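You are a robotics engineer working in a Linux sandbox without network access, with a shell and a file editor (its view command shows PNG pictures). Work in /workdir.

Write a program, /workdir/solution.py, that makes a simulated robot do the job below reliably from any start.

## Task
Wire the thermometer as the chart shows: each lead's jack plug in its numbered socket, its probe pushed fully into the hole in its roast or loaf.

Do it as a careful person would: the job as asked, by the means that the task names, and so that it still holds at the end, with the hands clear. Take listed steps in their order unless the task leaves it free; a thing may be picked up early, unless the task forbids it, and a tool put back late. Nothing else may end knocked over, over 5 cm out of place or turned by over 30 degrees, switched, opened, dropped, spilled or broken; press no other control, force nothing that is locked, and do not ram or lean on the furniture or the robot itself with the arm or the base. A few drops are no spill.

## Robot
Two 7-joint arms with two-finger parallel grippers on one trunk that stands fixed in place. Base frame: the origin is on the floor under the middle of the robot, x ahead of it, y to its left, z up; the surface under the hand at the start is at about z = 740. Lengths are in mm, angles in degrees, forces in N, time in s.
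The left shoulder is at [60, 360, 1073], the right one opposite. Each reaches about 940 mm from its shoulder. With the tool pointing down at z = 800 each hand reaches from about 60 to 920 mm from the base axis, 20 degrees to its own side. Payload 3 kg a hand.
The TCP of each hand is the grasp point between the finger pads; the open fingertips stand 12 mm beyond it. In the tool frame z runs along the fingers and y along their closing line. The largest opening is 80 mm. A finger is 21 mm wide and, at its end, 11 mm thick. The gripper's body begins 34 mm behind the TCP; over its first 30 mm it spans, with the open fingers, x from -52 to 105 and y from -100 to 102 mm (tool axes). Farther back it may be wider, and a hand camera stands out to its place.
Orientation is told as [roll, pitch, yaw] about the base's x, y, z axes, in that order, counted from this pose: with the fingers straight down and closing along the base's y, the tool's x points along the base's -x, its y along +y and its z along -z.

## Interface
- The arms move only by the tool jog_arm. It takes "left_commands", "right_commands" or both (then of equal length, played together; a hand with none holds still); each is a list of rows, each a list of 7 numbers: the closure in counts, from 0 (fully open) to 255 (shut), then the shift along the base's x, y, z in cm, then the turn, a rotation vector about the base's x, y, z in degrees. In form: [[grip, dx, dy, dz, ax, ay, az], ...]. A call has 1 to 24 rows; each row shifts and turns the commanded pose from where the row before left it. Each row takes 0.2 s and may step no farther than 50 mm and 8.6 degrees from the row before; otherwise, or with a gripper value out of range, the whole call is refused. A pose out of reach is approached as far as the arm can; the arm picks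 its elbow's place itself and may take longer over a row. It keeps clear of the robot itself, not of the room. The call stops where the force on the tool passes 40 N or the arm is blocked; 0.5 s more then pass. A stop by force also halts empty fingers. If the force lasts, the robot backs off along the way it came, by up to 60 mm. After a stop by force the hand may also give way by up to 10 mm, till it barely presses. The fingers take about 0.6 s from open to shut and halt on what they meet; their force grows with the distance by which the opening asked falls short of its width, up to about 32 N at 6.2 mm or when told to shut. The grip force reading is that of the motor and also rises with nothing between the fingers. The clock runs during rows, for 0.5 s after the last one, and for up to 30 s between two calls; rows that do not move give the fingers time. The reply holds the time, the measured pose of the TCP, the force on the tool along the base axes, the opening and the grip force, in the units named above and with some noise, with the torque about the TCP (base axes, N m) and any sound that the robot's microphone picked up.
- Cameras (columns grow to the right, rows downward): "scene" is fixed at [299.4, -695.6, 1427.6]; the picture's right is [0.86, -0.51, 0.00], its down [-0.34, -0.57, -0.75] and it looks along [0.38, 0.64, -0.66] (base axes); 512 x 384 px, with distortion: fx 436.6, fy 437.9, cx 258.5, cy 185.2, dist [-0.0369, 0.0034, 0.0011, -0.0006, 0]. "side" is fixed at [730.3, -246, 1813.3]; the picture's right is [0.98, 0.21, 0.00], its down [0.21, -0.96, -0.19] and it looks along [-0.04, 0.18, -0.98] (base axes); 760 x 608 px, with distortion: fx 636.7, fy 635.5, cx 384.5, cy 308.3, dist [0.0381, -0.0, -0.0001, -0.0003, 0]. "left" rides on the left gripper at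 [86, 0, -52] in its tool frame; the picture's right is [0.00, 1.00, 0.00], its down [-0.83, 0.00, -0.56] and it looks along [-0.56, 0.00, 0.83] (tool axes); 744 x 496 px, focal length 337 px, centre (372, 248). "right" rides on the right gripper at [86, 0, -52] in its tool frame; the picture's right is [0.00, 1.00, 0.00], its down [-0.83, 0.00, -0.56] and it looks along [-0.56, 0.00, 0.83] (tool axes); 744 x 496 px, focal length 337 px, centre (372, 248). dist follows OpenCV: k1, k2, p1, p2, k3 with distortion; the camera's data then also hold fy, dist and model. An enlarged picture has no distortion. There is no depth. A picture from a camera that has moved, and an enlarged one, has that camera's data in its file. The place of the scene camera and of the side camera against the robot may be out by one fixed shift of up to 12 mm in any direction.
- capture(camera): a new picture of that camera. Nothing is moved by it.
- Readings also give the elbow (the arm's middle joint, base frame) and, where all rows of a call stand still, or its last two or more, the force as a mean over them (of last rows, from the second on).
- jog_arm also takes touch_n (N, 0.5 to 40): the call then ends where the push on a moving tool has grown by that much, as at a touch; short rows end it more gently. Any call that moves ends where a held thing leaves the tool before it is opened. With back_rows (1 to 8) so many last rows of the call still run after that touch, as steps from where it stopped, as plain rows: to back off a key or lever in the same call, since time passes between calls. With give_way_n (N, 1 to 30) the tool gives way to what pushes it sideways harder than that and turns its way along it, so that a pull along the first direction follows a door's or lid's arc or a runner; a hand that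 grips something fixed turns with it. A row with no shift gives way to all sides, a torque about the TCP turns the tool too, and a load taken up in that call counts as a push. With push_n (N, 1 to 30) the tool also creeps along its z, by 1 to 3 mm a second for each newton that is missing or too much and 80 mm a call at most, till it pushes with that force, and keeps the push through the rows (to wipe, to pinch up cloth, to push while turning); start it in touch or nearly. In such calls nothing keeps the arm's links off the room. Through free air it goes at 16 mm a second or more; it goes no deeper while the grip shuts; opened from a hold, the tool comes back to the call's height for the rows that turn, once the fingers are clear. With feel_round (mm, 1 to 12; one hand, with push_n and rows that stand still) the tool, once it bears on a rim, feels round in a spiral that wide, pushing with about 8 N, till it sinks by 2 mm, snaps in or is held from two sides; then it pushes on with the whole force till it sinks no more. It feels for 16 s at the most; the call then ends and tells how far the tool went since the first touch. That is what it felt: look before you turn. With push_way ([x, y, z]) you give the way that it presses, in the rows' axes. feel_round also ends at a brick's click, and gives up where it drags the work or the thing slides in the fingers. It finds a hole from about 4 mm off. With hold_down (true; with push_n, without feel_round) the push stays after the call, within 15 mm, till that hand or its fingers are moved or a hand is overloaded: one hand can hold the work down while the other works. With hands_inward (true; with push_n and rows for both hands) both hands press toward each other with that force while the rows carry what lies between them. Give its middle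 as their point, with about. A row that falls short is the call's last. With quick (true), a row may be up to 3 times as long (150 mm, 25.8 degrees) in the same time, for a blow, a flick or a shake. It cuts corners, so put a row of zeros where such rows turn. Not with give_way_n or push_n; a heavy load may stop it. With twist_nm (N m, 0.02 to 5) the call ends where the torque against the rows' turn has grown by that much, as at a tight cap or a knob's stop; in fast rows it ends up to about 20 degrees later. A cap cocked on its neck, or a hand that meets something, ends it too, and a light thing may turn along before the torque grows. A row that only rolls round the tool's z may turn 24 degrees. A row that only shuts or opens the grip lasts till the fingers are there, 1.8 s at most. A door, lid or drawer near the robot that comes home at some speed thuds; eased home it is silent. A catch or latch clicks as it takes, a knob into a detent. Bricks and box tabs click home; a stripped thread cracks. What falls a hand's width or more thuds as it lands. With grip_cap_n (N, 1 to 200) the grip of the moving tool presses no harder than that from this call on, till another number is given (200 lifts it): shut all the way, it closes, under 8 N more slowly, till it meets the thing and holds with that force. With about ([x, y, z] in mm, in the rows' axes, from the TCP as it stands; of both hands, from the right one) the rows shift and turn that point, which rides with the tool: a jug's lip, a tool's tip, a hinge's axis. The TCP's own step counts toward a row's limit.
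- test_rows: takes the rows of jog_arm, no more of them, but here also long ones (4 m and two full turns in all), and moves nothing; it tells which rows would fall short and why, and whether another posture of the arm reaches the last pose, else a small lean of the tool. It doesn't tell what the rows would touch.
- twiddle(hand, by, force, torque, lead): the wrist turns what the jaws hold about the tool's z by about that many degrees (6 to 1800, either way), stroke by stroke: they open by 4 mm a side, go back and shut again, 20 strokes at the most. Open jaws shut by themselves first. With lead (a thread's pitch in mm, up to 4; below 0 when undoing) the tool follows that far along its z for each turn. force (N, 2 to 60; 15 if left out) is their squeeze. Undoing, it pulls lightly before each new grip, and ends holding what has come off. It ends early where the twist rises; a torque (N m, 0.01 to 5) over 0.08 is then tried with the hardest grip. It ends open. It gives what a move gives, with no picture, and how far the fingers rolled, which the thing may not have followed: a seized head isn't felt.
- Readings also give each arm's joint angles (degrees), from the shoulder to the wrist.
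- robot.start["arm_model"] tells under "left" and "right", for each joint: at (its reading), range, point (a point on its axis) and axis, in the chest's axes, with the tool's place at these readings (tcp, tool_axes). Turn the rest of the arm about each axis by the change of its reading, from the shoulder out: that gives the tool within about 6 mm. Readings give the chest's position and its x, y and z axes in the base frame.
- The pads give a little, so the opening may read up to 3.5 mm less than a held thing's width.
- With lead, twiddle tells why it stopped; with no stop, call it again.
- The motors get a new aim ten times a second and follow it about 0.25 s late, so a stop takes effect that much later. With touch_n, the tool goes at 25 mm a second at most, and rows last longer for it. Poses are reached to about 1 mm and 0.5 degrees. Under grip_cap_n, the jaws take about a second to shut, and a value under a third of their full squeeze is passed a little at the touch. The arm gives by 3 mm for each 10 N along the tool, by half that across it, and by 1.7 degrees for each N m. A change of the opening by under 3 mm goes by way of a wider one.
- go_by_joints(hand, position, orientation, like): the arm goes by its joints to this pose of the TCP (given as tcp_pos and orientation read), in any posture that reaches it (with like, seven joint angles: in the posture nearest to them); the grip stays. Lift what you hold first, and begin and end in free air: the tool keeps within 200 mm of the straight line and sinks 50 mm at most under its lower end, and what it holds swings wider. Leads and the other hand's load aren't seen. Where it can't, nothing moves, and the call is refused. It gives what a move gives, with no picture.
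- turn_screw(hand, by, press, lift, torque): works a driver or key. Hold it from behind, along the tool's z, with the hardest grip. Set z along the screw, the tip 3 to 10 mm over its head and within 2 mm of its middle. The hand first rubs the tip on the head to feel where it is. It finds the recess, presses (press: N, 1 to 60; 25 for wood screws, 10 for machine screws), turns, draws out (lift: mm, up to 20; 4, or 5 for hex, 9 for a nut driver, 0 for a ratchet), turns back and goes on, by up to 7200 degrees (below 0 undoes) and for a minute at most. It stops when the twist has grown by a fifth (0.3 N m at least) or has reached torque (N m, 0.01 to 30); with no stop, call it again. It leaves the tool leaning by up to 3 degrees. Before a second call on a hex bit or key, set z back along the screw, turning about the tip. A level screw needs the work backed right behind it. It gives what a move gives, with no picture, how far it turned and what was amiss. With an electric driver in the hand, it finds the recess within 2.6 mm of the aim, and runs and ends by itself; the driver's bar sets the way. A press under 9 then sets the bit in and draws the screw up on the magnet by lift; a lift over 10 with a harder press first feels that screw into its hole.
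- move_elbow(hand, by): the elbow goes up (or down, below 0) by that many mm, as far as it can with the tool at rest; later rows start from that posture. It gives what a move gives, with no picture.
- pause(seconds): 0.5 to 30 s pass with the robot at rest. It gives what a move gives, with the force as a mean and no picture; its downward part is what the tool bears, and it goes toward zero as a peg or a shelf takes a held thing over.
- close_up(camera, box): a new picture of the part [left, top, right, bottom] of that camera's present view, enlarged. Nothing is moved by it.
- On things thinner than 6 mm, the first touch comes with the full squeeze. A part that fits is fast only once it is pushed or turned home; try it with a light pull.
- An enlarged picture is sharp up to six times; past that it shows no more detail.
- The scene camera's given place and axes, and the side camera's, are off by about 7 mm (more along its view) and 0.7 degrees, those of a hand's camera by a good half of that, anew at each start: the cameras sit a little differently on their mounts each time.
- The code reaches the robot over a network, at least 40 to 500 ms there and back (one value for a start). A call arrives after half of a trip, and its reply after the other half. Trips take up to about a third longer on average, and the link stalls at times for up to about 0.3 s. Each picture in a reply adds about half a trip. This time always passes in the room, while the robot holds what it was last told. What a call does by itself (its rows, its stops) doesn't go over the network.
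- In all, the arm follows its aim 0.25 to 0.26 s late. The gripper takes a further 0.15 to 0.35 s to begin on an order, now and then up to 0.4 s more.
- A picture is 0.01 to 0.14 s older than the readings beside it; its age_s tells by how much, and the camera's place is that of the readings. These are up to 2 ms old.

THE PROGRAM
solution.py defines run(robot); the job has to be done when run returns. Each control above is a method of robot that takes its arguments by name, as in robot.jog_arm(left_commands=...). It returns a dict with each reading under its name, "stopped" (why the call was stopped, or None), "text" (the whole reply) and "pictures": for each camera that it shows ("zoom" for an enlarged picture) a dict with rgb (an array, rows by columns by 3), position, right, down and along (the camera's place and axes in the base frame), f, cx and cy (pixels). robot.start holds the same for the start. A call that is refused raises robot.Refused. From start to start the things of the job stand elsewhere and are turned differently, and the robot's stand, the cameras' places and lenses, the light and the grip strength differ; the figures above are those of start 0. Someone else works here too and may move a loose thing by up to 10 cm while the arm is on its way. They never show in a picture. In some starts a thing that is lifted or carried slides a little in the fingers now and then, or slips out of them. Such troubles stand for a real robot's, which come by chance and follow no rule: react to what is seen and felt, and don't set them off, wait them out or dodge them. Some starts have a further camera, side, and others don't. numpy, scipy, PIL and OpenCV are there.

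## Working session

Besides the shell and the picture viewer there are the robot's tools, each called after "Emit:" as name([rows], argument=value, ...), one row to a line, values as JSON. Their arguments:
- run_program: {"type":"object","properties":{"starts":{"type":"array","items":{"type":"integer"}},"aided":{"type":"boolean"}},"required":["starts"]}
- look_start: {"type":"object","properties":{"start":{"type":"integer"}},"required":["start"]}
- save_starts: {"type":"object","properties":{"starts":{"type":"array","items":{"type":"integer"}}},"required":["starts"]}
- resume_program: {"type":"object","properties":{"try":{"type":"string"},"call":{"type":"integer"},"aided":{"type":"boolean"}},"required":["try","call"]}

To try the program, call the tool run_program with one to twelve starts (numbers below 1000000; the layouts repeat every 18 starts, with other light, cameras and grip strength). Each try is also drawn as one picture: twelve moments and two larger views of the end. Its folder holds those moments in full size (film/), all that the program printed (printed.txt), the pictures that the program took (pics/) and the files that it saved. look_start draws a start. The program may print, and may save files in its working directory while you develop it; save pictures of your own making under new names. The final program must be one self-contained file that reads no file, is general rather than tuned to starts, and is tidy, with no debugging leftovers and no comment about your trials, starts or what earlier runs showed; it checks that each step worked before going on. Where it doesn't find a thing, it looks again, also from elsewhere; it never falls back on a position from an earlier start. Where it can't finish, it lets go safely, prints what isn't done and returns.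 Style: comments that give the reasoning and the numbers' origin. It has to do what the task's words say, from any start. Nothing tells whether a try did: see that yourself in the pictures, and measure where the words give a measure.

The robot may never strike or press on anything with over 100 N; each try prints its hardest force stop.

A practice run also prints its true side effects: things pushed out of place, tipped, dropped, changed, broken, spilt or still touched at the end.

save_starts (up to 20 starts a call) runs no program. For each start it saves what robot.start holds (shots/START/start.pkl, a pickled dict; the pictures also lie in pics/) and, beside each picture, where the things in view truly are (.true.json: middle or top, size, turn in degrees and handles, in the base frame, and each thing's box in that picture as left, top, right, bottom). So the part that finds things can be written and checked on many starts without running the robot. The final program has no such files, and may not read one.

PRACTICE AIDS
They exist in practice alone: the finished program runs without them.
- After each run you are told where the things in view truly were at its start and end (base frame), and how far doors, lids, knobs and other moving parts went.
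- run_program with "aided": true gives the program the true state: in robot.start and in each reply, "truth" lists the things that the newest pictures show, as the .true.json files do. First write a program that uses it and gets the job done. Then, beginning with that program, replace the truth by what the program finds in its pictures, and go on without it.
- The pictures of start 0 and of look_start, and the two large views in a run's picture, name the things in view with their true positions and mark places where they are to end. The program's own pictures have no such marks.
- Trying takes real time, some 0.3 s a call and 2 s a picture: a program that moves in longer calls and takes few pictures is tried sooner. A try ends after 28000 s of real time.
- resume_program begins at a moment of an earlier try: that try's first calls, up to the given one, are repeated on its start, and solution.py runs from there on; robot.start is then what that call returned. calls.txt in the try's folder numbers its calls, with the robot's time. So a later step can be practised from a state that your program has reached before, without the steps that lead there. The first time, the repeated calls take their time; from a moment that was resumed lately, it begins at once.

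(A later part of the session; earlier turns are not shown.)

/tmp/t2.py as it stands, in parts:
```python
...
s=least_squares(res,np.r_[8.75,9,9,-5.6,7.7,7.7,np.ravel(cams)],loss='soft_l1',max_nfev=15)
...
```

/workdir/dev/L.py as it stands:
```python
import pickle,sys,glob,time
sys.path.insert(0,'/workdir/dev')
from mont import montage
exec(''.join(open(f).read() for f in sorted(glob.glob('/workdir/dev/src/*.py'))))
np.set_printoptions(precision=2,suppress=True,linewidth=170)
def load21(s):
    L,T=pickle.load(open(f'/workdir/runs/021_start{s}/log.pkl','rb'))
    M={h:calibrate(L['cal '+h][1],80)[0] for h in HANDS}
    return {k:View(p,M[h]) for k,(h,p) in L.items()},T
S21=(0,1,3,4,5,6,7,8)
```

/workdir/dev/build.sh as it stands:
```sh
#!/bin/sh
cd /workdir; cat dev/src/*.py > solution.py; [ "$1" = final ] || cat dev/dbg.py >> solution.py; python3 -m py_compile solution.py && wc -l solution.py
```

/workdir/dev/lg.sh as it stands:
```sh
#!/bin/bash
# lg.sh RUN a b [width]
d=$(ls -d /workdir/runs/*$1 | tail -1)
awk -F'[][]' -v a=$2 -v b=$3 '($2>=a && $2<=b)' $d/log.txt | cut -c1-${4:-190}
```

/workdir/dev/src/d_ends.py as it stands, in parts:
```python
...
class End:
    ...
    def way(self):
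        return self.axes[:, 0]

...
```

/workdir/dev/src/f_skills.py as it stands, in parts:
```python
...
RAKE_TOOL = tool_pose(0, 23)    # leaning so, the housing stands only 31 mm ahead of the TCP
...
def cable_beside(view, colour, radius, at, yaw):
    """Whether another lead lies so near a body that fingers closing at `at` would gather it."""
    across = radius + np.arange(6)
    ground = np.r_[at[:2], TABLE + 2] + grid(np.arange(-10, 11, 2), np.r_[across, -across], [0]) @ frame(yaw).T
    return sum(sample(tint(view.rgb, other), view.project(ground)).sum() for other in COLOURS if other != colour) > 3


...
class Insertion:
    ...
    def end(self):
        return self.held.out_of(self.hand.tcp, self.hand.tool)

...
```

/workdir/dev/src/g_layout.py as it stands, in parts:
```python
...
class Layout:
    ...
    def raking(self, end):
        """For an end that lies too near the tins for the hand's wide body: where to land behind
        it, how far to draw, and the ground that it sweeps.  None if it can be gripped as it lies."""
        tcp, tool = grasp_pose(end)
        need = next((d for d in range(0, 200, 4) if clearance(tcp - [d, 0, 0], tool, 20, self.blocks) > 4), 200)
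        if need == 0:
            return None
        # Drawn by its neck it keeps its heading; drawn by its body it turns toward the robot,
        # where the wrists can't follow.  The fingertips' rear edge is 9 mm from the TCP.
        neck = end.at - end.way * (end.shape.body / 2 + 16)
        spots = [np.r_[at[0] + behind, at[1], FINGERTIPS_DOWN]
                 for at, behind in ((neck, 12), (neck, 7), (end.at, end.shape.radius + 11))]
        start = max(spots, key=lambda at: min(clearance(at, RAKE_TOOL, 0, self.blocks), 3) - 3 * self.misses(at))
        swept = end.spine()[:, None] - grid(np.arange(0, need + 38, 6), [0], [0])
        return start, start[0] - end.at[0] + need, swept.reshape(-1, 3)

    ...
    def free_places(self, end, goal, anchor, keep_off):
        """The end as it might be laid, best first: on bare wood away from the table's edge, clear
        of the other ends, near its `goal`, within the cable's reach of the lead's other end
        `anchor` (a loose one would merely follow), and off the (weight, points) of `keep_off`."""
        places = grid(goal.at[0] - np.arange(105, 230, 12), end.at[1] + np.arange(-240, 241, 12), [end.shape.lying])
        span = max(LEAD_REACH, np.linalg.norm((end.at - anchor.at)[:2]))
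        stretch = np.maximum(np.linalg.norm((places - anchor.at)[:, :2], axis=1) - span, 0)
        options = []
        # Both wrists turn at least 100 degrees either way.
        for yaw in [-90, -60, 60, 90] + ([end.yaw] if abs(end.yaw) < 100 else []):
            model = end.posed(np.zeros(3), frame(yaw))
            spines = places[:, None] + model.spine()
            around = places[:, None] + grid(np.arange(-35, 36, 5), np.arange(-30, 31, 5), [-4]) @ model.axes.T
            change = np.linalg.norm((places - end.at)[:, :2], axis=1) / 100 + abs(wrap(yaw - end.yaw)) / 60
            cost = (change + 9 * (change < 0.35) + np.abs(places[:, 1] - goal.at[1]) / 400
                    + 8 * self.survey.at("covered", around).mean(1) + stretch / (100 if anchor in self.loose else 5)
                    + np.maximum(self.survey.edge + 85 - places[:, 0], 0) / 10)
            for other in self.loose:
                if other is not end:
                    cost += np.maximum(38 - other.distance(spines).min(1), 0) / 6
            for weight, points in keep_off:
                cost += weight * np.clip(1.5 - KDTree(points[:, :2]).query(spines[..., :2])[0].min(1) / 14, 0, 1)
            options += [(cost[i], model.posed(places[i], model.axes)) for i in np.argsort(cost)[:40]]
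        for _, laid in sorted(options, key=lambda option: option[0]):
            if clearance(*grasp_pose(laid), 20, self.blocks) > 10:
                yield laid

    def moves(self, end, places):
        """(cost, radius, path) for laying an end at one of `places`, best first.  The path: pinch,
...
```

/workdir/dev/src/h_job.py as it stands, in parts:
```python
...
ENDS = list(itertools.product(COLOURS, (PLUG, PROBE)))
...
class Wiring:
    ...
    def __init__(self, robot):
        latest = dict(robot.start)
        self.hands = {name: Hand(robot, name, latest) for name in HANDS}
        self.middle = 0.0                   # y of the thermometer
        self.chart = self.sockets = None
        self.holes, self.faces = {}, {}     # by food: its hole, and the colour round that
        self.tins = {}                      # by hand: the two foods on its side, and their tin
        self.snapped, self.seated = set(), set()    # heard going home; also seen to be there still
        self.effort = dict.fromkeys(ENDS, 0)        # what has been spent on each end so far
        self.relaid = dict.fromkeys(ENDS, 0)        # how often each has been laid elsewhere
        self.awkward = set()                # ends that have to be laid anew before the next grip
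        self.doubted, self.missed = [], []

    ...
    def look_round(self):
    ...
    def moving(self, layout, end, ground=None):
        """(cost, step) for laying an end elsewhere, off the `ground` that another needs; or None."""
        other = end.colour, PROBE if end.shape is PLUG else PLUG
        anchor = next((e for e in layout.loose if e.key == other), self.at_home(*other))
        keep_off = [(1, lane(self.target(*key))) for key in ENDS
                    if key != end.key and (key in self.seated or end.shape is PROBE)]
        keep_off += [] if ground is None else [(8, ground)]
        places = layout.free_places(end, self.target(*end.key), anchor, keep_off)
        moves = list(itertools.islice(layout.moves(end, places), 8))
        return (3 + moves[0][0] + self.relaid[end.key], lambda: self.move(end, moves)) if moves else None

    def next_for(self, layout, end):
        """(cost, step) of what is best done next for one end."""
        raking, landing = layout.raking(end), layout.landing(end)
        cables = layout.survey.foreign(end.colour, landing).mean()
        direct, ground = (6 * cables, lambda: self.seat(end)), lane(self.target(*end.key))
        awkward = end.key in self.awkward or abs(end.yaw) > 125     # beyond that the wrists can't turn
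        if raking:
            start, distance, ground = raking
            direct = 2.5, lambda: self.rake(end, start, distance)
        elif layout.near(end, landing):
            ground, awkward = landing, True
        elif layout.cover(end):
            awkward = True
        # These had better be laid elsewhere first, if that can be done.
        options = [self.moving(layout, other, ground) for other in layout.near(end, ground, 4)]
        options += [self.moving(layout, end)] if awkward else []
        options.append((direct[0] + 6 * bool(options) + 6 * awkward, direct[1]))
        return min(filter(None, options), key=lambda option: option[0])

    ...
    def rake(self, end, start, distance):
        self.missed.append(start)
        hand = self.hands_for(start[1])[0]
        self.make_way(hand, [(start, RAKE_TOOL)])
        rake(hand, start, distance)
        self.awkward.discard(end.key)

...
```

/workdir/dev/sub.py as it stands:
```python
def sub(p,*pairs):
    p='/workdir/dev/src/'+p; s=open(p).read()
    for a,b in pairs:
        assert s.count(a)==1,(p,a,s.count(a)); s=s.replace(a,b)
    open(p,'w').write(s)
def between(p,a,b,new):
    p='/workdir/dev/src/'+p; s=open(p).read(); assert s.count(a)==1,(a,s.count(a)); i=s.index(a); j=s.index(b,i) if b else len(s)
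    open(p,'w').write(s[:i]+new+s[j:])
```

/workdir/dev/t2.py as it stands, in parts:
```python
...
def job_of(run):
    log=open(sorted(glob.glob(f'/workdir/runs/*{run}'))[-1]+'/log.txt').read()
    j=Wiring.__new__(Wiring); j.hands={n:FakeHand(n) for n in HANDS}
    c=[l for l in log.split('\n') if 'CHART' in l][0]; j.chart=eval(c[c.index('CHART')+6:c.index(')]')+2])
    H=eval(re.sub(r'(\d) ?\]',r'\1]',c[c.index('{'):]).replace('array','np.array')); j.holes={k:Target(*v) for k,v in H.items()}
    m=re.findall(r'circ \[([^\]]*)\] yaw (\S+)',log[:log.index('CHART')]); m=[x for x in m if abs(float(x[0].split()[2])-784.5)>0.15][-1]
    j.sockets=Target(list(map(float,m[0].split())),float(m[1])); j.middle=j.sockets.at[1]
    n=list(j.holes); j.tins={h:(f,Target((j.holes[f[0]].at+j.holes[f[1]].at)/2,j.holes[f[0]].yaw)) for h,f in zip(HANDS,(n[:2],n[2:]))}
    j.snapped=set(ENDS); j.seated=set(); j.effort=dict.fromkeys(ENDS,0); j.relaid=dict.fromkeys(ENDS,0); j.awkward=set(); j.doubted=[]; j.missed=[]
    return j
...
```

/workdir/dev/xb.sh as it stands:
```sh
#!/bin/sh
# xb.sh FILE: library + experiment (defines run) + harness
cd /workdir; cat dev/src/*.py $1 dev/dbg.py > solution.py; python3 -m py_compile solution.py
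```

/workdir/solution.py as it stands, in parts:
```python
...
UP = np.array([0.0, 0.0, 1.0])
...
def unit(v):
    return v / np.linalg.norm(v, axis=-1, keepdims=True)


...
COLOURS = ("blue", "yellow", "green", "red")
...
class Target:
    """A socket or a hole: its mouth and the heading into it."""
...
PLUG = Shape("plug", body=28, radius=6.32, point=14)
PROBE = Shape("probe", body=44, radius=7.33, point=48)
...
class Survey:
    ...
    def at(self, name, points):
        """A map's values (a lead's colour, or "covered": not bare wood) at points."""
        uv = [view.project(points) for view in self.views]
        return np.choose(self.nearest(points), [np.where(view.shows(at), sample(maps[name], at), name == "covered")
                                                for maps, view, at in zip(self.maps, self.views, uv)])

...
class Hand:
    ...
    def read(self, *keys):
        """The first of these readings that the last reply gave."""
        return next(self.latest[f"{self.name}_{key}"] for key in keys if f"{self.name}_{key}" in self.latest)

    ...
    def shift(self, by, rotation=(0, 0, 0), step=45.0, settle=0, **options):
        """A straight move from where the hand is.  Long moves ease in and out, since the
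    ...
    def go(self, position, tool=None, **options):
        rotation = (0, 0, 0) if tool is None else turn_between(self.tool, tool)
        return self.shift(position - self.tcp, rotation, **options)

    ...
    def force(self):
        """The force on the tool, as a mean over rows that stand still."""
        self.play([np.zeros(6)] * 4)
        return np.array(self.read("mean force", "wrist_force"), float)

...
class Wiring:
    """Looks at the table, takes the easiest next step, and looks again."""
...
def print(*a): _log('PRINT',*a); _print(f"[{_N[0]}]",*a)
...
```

View /workdir/view/a.png

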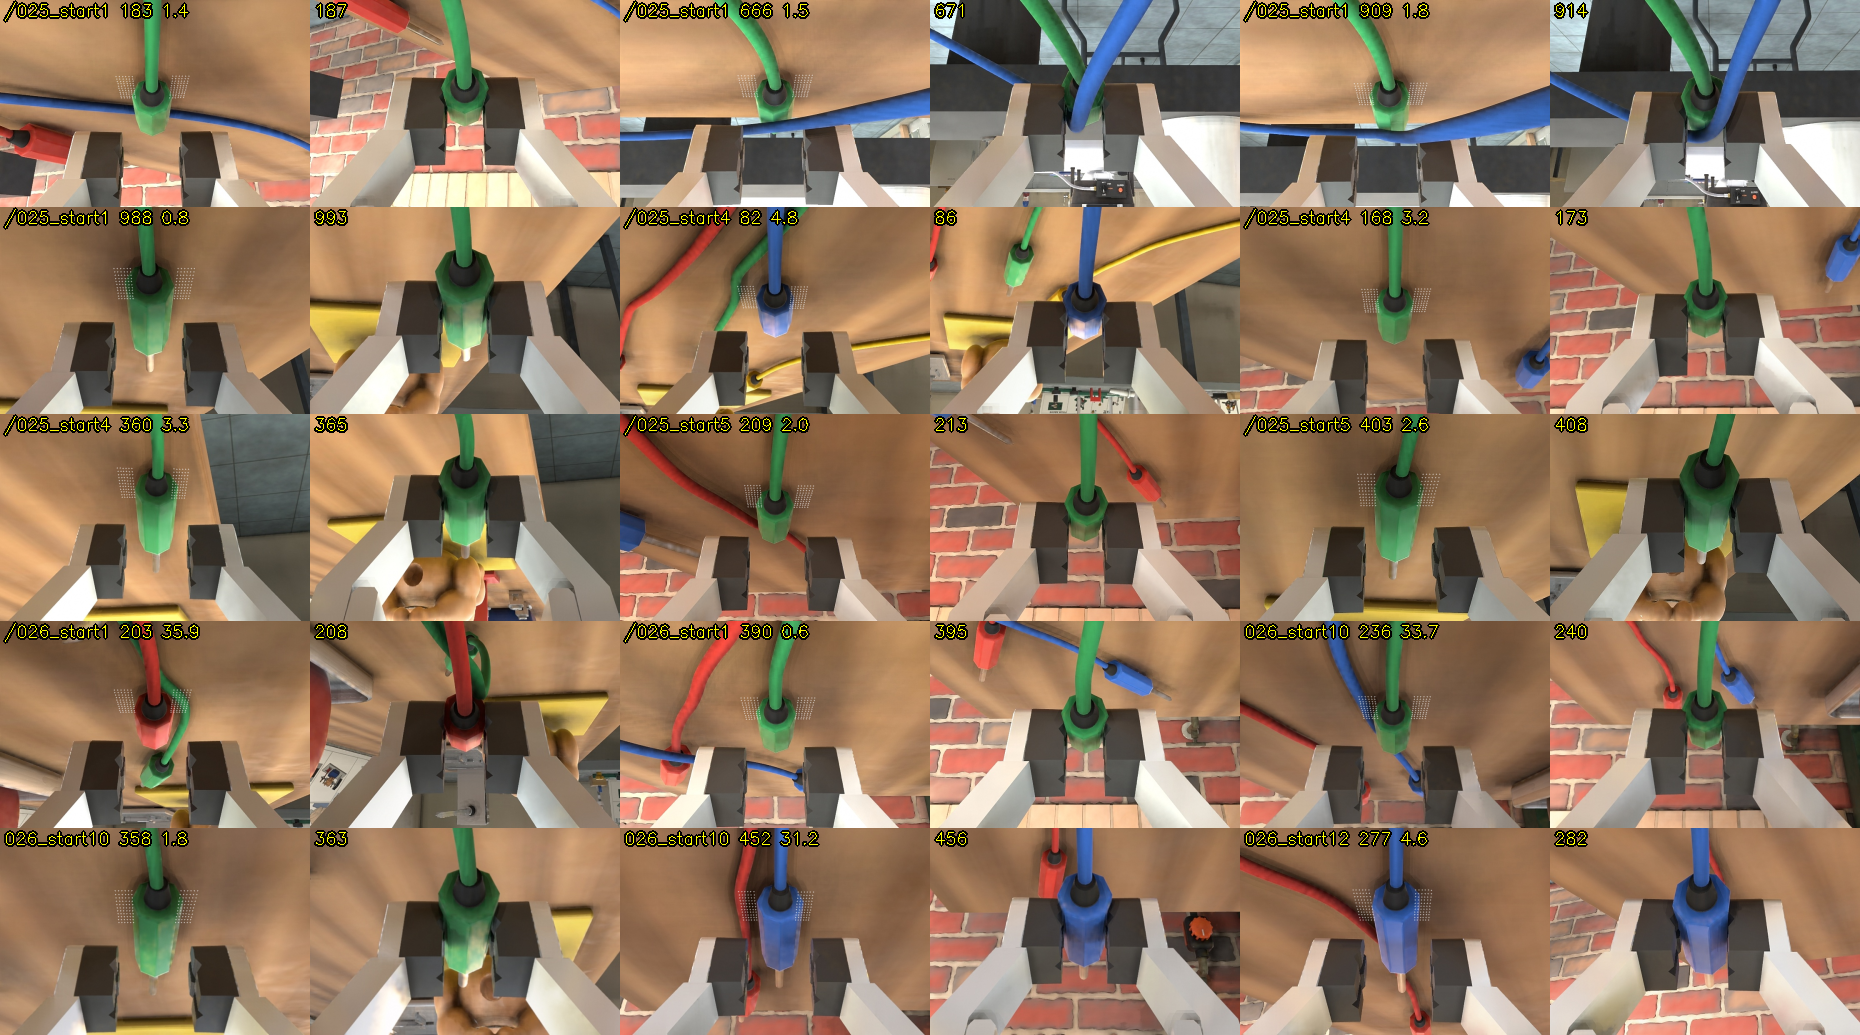

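```bash
cd /workdir && python3 - <<'E'
import sys; sys.path.insert(0,'/workdir/dev')
from sub import *
sub('f_skills.py',("for other in COLOURS if other != colour) > 3","for other in COLOURS if other != colour) > 10"))
E
cat > dev/xr.py <<'E'
"""xr.py RUN CALL [steps] [extra code file]: solution.py that carries on from a moment of RUN"""
import sys,re,glob,os
sys.path.insert(0,'/workdir/dev')
from t2 import *
run,call=sys.argv[1],int(sys.argv[2]); steps=int(sys.argv[3]) if len(sys.argv)>3 else 45
j=job_of(run); log=open(sorted(glob.glob(f'/workdir/runs/*{run}'))[-1]+'/log.txt').read()
loose=[l for l in log.split('\n') if 'LOOSE' in l and int(l[1:l.index(']')])<=call+1][-1]
snapped=[(c,k) for c in COLOURS for k in('plug','probe') if f'{c} {k}' not in loose]
c=[l for l in log.split('\n') if 'CHART' in l][0]; M=eval(re.sub(r'(\d) ?\]',r'\1]',c[c.index(')]')+2:c.index('{')]).replace('array',''))
T=lambda t:f"Target({list(map(float,t.at))},{t.yaw})"
code=f'''

def _restore(s):
    for h,m in zip(s.hands.values(),{M}): h.mount=np.array(m)
    s.chart={j.chart}; s.sockets={T(j.sockets)}; s.middle=s.sockets.at[1]
    s.holes={{{",".join(f"{n!r}:{T(h)}" for n,h in j.holes.items())}}}; s.faces={{n:np.array([150.,100,80]) for n in s.holes}}
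    s.tins={{{",".join(f"{n!r}:({f},{T(t)})" for n,(f,t) in j.tins.items())}}}
    s.snapped={{(c,PLUG if k=='plug' else PROBE) for c,k in {snapped}}}; s.seated=set(s.snapped)
Wiring.look_round=_restore
_ch=Wiring.choose; _left=[{steps}]
def _choose(s,l):
    _left[0]-=1
    return _ch(s,l) if _left[0]>=0 else None
Wiring.choose=_choose
'''
if len(sys.argv)>4: code+=open(sys.argv[4]).read()
open('/workdir/dev/xr_gen.py','w').write(code); os.system('/workdir/dev/xb.sh dev/xr_gen.py'); print(snapped)
E
cat > dev/x3.py <<'E'
_work=Wiring.work
def _w(s):
    _work(s)
    h=s.hands['right']; h.grip=250
    for x,y in ((724,-153),(734,-156),(734,-175)):
        h.go(np.array([x,y,900.]),RAKE_TOOL); f0=h.force(); t0=np.array(h.read('torque'))
        h.go(np.array([x,y,775.]),RAKE_TOOL,step=3,touch_n=5); print(h.tcp)
        h.shift(-UP*3,step=1,settle=4); f=h.force()-f0; t=np.mean([(h.force(),h.read('torque'))[1] for _ in range(3)],0)-t0
        print(h.tcp,f,t*1000,'nearest point',np.cross(f,t*1000)/(f@f),'dir',unit(f))
        s.hands['left'].robot.capture(camera='scene')
        h.shift(UP*20)
Wiring.work=_w
E
python3 dev/xr.py 026_start1 196 1 dev/x3.py
```

```text
[('blue', 'plug'), ('yellow', 'plug')]
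```

Emit:
resume_program(try="026_start1", call=196, aided=true)

```text
start 1: the program crashed; ended at 435 s after 0 calls; force stops 0; side effects: none; picture: runs/027_start1/film.png
truly, at the start (base frame, mm): blue probe lead middle [651.0, -66.0, 743.0]; blue jack plug middle [644.0, 199.0, 746.0], turned 172.0 degrees; blue probe middle [663.0, -355.0, 747.0], turned -10.0 degrees; yellow probe lead middle [540.0, 63.0, 742.0]; yellow jack plug middle [532.0, -207.0, 746.0], turned 180.0 degrees; yellow probe middle [551.0, 359.0, 747.0], turned -3.0 degrees; green probe lead middle [690.0, 83.0, 742.0]; green jack plug middle [716.0, -187.0, 746.0], turned -173.0 degrees; green probe middle [668.0, 377.0, 747.0], turned -4.0 degrees; red probe lead middle [659.0, 54.0, 743.0]; red jack plug middle [711.0, 318.0, 746.0], turned 174.0 degrees; red probe middle [614.0, -237.0, 747.0], turned -11.0 degrees; grey thermometer middle [787.0, 9.0, 804.0], turned -83.0 degrees; pork roast middle [848.0, -185.0, 782.0], turned -88.0 degrees; meat loaf middle [856.0, -325.0, 780.0], turned -88.0 degrees; roasting tin middle [853.0, -255.0, 749.0], turned -88.0 degrees
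truly, at the end (base frame, mm): blue probe lead middle [621.0, -93.0, 753.0]; blue jack plug middle [716.0, 58.0, 788.0], turned 99.0 degrees; blue probe middle [664.0, -352.0, 748.0], turned 171.0 degrees; yellow probe lead middle [539.0, 15.0, 747.0]; yellow jack plug middle [720.0, 20.0, 788.0], turned 128.0 degrees; yellow probe middle [610.0, 168.0, 747.0], turned -50.0 degrees; green probe lead middle [691.0, 82.0, 742.0]; green jack plug middle [715.0, -188.0, 746.0], turned -177.0 degrees; green probe middle [668.0, 377.0, 747.0], turned -3.0 degrees; red probe lead middle [650.0, -17.0, 743.0]; red jack plug middle [694.0, 251.0, 747.0], turned -11.0 degrees; red probe middle [610.0, -310.0, 748.0], turned 173.0 degrees; beef roast middle [835.0, 332.0, 786.0], turned -91.0 degrees; meat loaf middle [856.0, -325.0, 780.0], turned -88.0 degrees; pork roast middle [848.0, -185.0, 782.0], turned -88.0 degrees; bread loaf middle [841.0, 192.0, 794.0], turned -91.0 degrees

Traceback (most recent call last):
  File "solution.py", line 1817, in run
    try: _run(_Proxy(robot))
         ~~~~^^^^^^^^^^^^^^^
  File "solution.py", line 1706, in run
    job = Wiring(robot)
  File "solution.py", line 1398, in __init__
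    self.hands = {name: Hand(robot, name, latest) for name in HANDS}
                        ~~~~^^^^^^^^^^^^^^^^^^^^^
  File "solution.py", line 768, in __init__
    self.grip = self.counts(self.opening)
                            ^^^^^^^^^^^^
  File "solution.py", line 785, in opening
    return float(self.read("gripper_width"))
                 ~~~~~~~~~^^^^^^^^^^^^^^^^^
  File "solution.py", line 773, in read
    return next(self.latest[f"{self.name}_{key}"] for key in keys if f"{self.name}_{key}" in self.latest)
StopIteration
```

```bash
cd /workdir && sed -n '183,198p' runs/026_start1/calls.txt | cut -c1-100; dev/lg.sh 026_start1 184 195 200; cat runs/027_start1/calls.txt | tail -3
```

```text
183 414.8 s capture
184 415.6 s capture
185 419.8 s jog_arm
186 425.7 s jog_arm
187 427.9 s jog_arm
188 432.6 s jog_arm
189 436.5 s jog_arm
190 438.6 s jog_arm
191 440.3 s jog_arm
192 442.7 s jog_arm
193 445.4 s jog_arm
194 446.8 s jog_arm
195 447.4 s capture
196 448.1 s capture
197 450.8 s test_rows
198 454.5 s jog_arm
[184] LOOSE blue probe [666 -333] -100 c0; yellow probe [597 150] 39 c0; green plug [715 -183] -81 c0; green probe [665 357] 87 c0; red plug [693 247] 81 c0; red probe [615 -291] -97 c0; 
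[184] CHOOSE red plug
[184] STEP rake red plug [700.4 217.6 755 ] 55
[185] rake>come_down l 7 g 250 [55 -66.3 -103.3] [0 -35 0] -> [698.9 215.6 899.4] [0 -23 0] F [0.5 0.5 -0.2] w 2.6 T [696 250 747] 90
[186] come_down><genexpr> l 24 g 250 [1.3 1.8 -115.2] touch=6 -> [700.3 218.6 783.5] [0 -23 0] F [0.1 -0.6 0.1] w 2.6 T [696 250 747] 90
[187] come_down><genexpr> l 6 g 250 [0.2 0.2 -13.2] touch=6 -> [701.9 218.8 771.2] [0 -23 0] F [0.2 0.1 0.1] w 2.6 T [696 250 747] 90
[188] rake>touch_down l 21 g 250 [0 0 -21] touch=3 -> [701.4 218 754.3] [0 -23 0] F [0.2 -0.5 -0.2] w 2.6 row 18 changed by as much as was asked; the comm T [695 250 746] 90
[189] rake>rake l 14 g 250 [-55.3 0 0 ] push_=2 -> [647.7 217.4 755.6] [0 -23 0] F [2.1 0.4 1.7] w 2.5 T [644 254 747] 93
[190] rake>rake l 5 g 250 [4 0 30] -> [650.7 217.4 785 ] [0 -23 0] F [0.7 -0.5 0 ] w 2.7 T [644 254 747] 90
[191] park>open_to l 2 g 218 [0 0 0] -> [650.7 217.5 785.1] [0 -23 0] F [-0 0 0.2] w 11.7 T [644 254 747] 90
[192] survey>park l 7 g 218 [-10 0 114.9] -> [638.7 218.6 901 ] [0 -23 0] F [0 0 0.2] w 11.7 T [644 254 747] 90
[193] park>aim_camera l 8 g 0 [4.6 63.7 100.3] [0 35 0] -> [644.2 281.1 999 ] [0 12 0] F [0.2 0.5 0.8] w 79.6 T [644 254 747] 90
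[194] park>aim_camera r 2 g 0 [0.7 0.3 -0.2] [0 0 0] -> [644.2 -277.2 1001.6] [0 12 0] F [0 -0.1 0.2] w 79.4 T [644 254 747] 90
194 433.0 s jog_arm
195 433.6 s capture
196 434.3 s capture
```

```bash
cd /workdir && cat > dev/x3.py <<'E'
_work=Wiring.work
def _w(s):
    s.look_round()
    h=s.hands['right']; h.grip=250
    for x,y in ((724,-153),(734,-156),(734,-175)):
        h.go(np.array([x,y,900.]),RAKE_TOOL); f0=h.force(); t0=np.array(h.read('torque'))
        h.go(np.array([x,y,775.]),RAKE_TOOL,step=3,touch_n=5); print(h.tcp)
        h.shift(-UP*3,step=1,settle=4); f=h.force()-f0; t=np.mean([(h.force(),h.read('torque'))[1] for _ in range(3)],0)-t0
        print(h.tcp,f,t*1000,'nearest point',np.cross(f,t*1000)/(f@f),'dir',unit(f))
        s.hands['left'].robot.capture(camera='scene')
        h.shift(UP*20)
    s.effort['green',PLUG]=9
    _work(s)
Wiring.work=_w
E
python3 dev/xr.py 026_start1 196 2 dev/x3.py
```

```text
[('blue', 'plug'), ('yellow', 'plug')]
```

Emit:
resume_program(try="026_start1", call=194, aided=true)

```text
start 1: the program ran to its end; ended at 587 s after 65 calls; force stops 0; side effects: none; picture: runs/028_start1/film.png
truly, at the start (base frame, mm): blue probe lead middle [651.0, -66.0, 743.0]; blue jack plug middle [644.0, 199.0, 746.0], turned 172.0 degrees; blue probe middle [663.0, -355.0, 747.0], turned -10.0 degrees; yellow probe lead middle [540.0, 63.0, 742.0]; yellow jack plug middle [532.0, -207.0, 746.0], turned 180.0 degrees; yellow probe middle [551.0, 359.0, 747.0], turned -3.0 degrees; green probe lead middle [690.0, 83.0, 742.0]; green jack plug middle [716.0, -187.0, 746.0], turned -173.0 degrees; green probe middle [668.0, 377.0, 747.0], turned -4.0 degrees; red probe lead middle [659.0, 54.0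, 743.0]; red jack plug middle [711.0, 318.0, 746.0], turned 174.0 degrees; red probe middle [614.0, -237.0, 747.0], turned -11.0 degrees; grey thermometer middle [787.0, 9.0, 804.0], turned -83.0 degrees; pork roast middle [848.0, -185.0, 782.0], turned -88.0 degrees; meat loaf middle [856.0, -325.0, 780.0], turned -88.0 degrees; roasting tin middle [853.0, -255.0, 749.0], turned -88.0 degrees
truly, at the end (base frame, mm): blue probe lead middle [621.0, -93.0, 753.0]; blue jack plug middle [716.0, 58.0, 788.0], turned 102.0 degrees; blue probe middle [664.0, -352.0, 748.0], turned 171.0 degrees; yellow probe lead middle [539.0, 15.0, 747.0]; yellow jack plug middle [720.0, 20.0, 788.0], turned 124.0 degrees; yellow probe middle [610.0, 167.0, 747.0], turned -50.0 degrees; green probe lead middle [672.0, 79.0, 742.0]; green jack plug middle [715.0, -187.0, 747.0], turned 3.0 degrees; green probe middle [662.0, 361.0, 748.0], turned -25.0 degrees; red probe lead middle [635.0, -15.0, 742.0]; red jack plug middle [631.0, 256.0, 747.0], turned -180.0 degrees; red probe middle [611.0, -310.0, 748.0], turned 173.0 degrees; beef roast middle [835.0, 332.0, 786.0], turned -91.0 degrees; bread loaf middle [841.0, 192.0, 794.0], turned -91.0 degrees; meat loaf middle [856.0, -325.0, 780.0], turned -88.0 degrees; pork roast middle [848.0, -185.0, 782.0], turned -88.0 degrees
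[4] [ 720.4 -153.7  773.6]
[9] [ 720.3 -152.3  771.3] [-0.4  0.1  0.2] [-30.  -36.7  -3.3] nearest point [ 35.5 -37.4  91.7] dir [-0.9  0.2  0.4]
[15] [ 733.2 -153.3  825.7]
[20] [ 733.7 -153.2  825.2] [-1.3 -0.8  3.9] [420.  -86.7  90. ] nearest point [ 15.3 100.3  25. ] dir [-0.3 -0.2  0.9]
[26] [ 732.  -174.3  825. ]
[31] [ 731.8 -173.1  824.6] [-0.8 -0.8  3.5] [393.3 -50.   10. ] nearest point [ 12.4 102.3  26. ] dir [-0.2 -0.2  1. ]
[65] Not done: blue probe, yellow probe, green plug, green probe, red plug, red probe
39:r-rl 51:r-rl
```

```bash
cd /workdir && dev/lg.sh 028_start1 39 65 200 | grep -v park; python3 dev/ortho.py 028_start1 all
```

```text
[39] LOOSE blue probe [665 -333] -99 c0; yellow probe [593 155] 40 c0; green plug [713 -185] -82 c0; green probe [665 357] 87 c0; red plug [691 248] 81 c0; red probe [611 -291] -98 c0; 
[39] CHOOSE red plug
[39] STEP rake red plug [698.6 218.6 755 ] 55
[40] rake>come_down l 7 g 250 [54.4 -64.5 -101.4] [0 -35 0] -> [700 218.9 900.8] [0 -23 0] F [0.1 0.8 0.2] w 1.7 T [694 251 747] 90
[41] come_down><genexpr> l 24 g 250 [-1.3 -0.2 -116.4] touch=6 -> [694.8 219.4 783.5] [0 -23 0] F [-0.3 -0.5 0.4] w 1.7 T [694 251 747] 90
[42] come_down><genexpr> l 6 g 250 [-0.1 -0 -13.4] touch=6 -> [694.6 219.1 770.4] [0 -23 0] F [-0 0.1 -0 ] w 1.7 T [694 251 747] 90
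[43] rake>touch_down l 21 g 250 [0 0 -21] touch=3 -> [696.3 218.3 762.7] [0 -23 0] F [0.4 0.3 -0.4] w 1.4 row 9 changed by as much as was asked; the comma T [695 250 746] 90
[44] rake>rake l 14 g 250 [-55.1 0 0 ] push_=2 -> [642.8 218.6 755.1] [0 -24 0] F [2.4 0.1 3.4] w 1.6 T [694 251 747] 90
[45] rake>rake l 5 g 250 [4 0 30] -> [646 219.8 783.8] [0 -23 0] F [0 -0.4 0.7] w 1.6 T [694 251 747] 90
[51] LOOSE blue probe [665 -332] -99 c0; yellow probe [595 156] 41 c0; green plug [713 -184] -83 c0; green probe [666 357] 87 c0; red plug [693 249] 80 c0; red probe [611 -290] -98 c0; 
[51] CHOOSE red plug
[51] STEP rake red plug [710 248.6 755 ] 65
[52] rake>come_down l 7 g 250 [65.7 -33.1 -99.9] [0 -35 0] -> [710.4 248.5 899.1] [0 -23 0] F [-0.6 0 0 ] w 1.9 T [694 251 747] 90
[53] come_down><genexpr> l 24 g 250 [-0.4 0.1 -114.9] touch=6 -> [710 249.2 785.2] [0 -23 0] F [-0.2 0.2 1 ] w 1.9 T [694 251 747] 90
[54] come_down><genexpr> l 6 g 250 [-0 0 -13.2] touch=6 -> [710.5 249.1 772.8] [0 -23 0] F [0.1 0.1 0 ] w 1.9 T [694 251 747] 90
[55] rake>touch_down l 21 g 250 [0 0 -21] touch=3 -> [707.8 250.1 756.9] [0 -23 0] F [0 0.3 0.2] w 1.9 row 20 changed by as much as was asked; the comm T [693 251 746] 89
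[56] rake>rake l 17 g 250 [-65.3 0 0 ] push_=2 -> [643.7 250.7 754.2] [0 -23 0] F [-0.7 0.3 0.9] w 1.9 T [630 256 746] 90
[57] rake>rake l 5 g 250 [4 0 30] -> [648.8 248.3 786.1] [0 -23 0] F [0.3 -0.4 -0.1] w 1.9 T [631 256 747] 90
[63] LOOSE blue probe [667 -332] -99 c0; yellow probe [594 155] 39 c0; green plug [716 -183] -82 c0; green probe [652 342] 65 c0; red plug [629 253] 89 c0; red probe [614 -289] -97 c0; 
[65] PRINT Not done: blue probe, yellow probe, green plug, green probe, red plug, red probe
3
```

View /workdir/view/a.png

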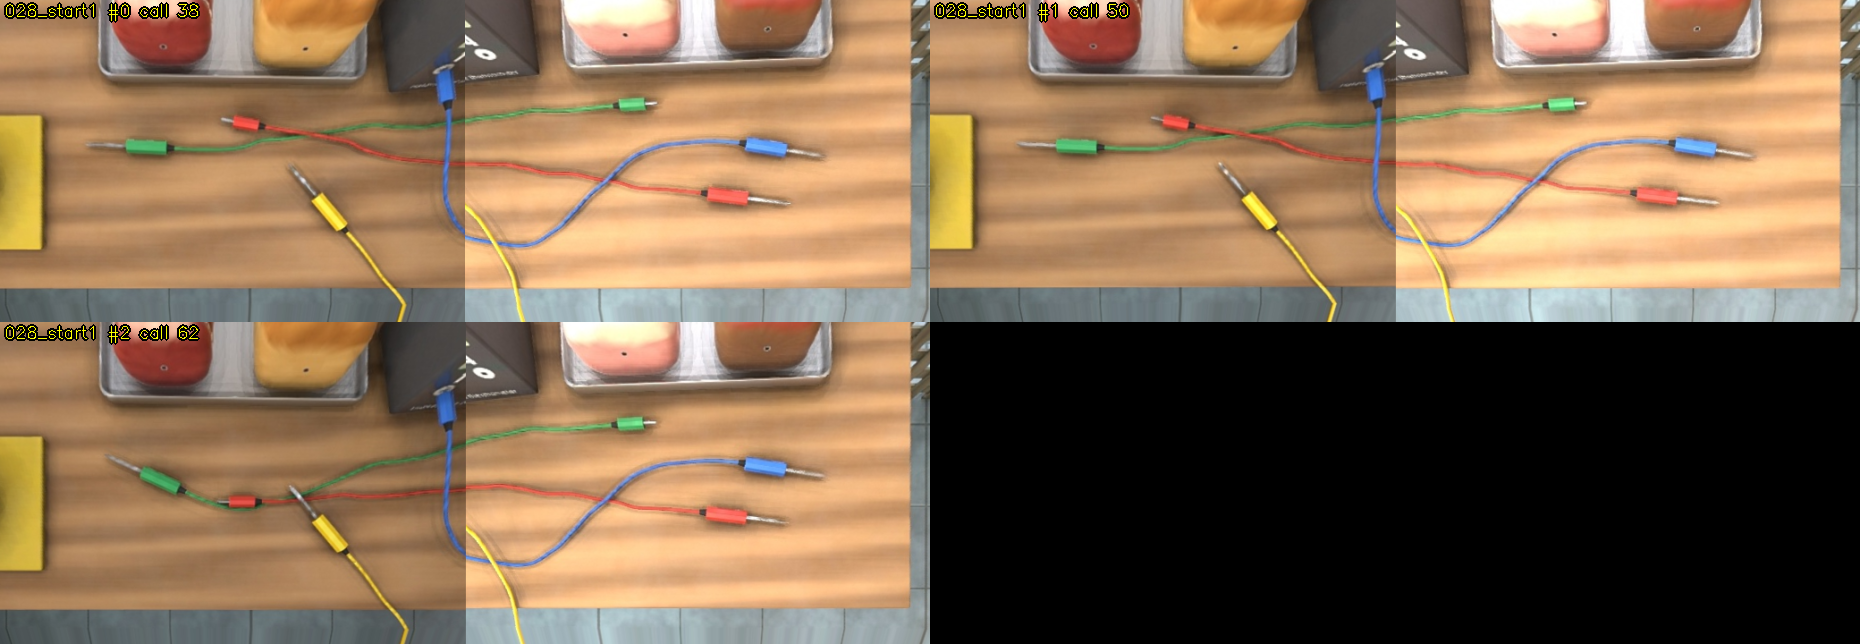

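```bash
cd /workdir && python3 - <<'E'
import sys; sys.path.insert(0,'/workdir/dev')
from sub import *
sub('g_layout.py',
("for at, behind in ((neck, 12), (neck, 7), (end.at, end.shape.radius + 11))]","for at, behind in ((neck, 17), (neck, 12), (neck, 7), (end.at, end.shape.radius + 11))]"),
("""        # Both wrists turn at least 100 degrees either way.
        for yaw in [-90, -60, 60, 90] +""","""        # Both wrists turn at least 100 degrees either way, and the cable turns it back a little.
        for yaw in [-60, 60] +"""))
sub('h_job.py',
("self.relaid = dict.fromkeys(ENDS, 0)        # how often each has been laid elsewhere","self.relaid, self.raked = dict.fromkeys(ENDS, 0), dict.fromkeys(ENDS, 0)    # how often"),
("(3 + moves[0][0] + self.relaid[end.key],","(3 + moves[0][0] + 2 * self.relaid[end.key],"),
("""            direct = 2.5, lambda: self.rake(end, start, distance)
""","""            direct = 2.5 + self.raked[end.key], lambda: self.rake(end, start, distance)
            awkward |= self.raked[end.key] > 2 or distance < 10
"""),
("""        self.missed.append(start)
""","""        self.raked[end.key] += 1
        self.missed.append(start)
"""))
s=open('/workdir/dev/t2.py').read().replace("j.awkward=set()","j.raked=dict.fromkeys(ENDS,0); j.awkward=set()"); open('/workdir/dev/t2.py','w').write(s)
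E
dev/build.sh; cd dev; python3 t2.py 026_start1 4,11,21,22
```

```text
1799 solution.py
1#4 2+6 for green plug: rake green plug 70 1.3 0.4
1#11 3+5 for green plug: move green plug cost 1.2 r 6.32 1.4 0.3
1#21 7+1 for green probe: move green probe cost 5.6 r 1.9 0.4 0.4
1#22 7+1 for green probe: rake green probe 34 0.4 0.1
```

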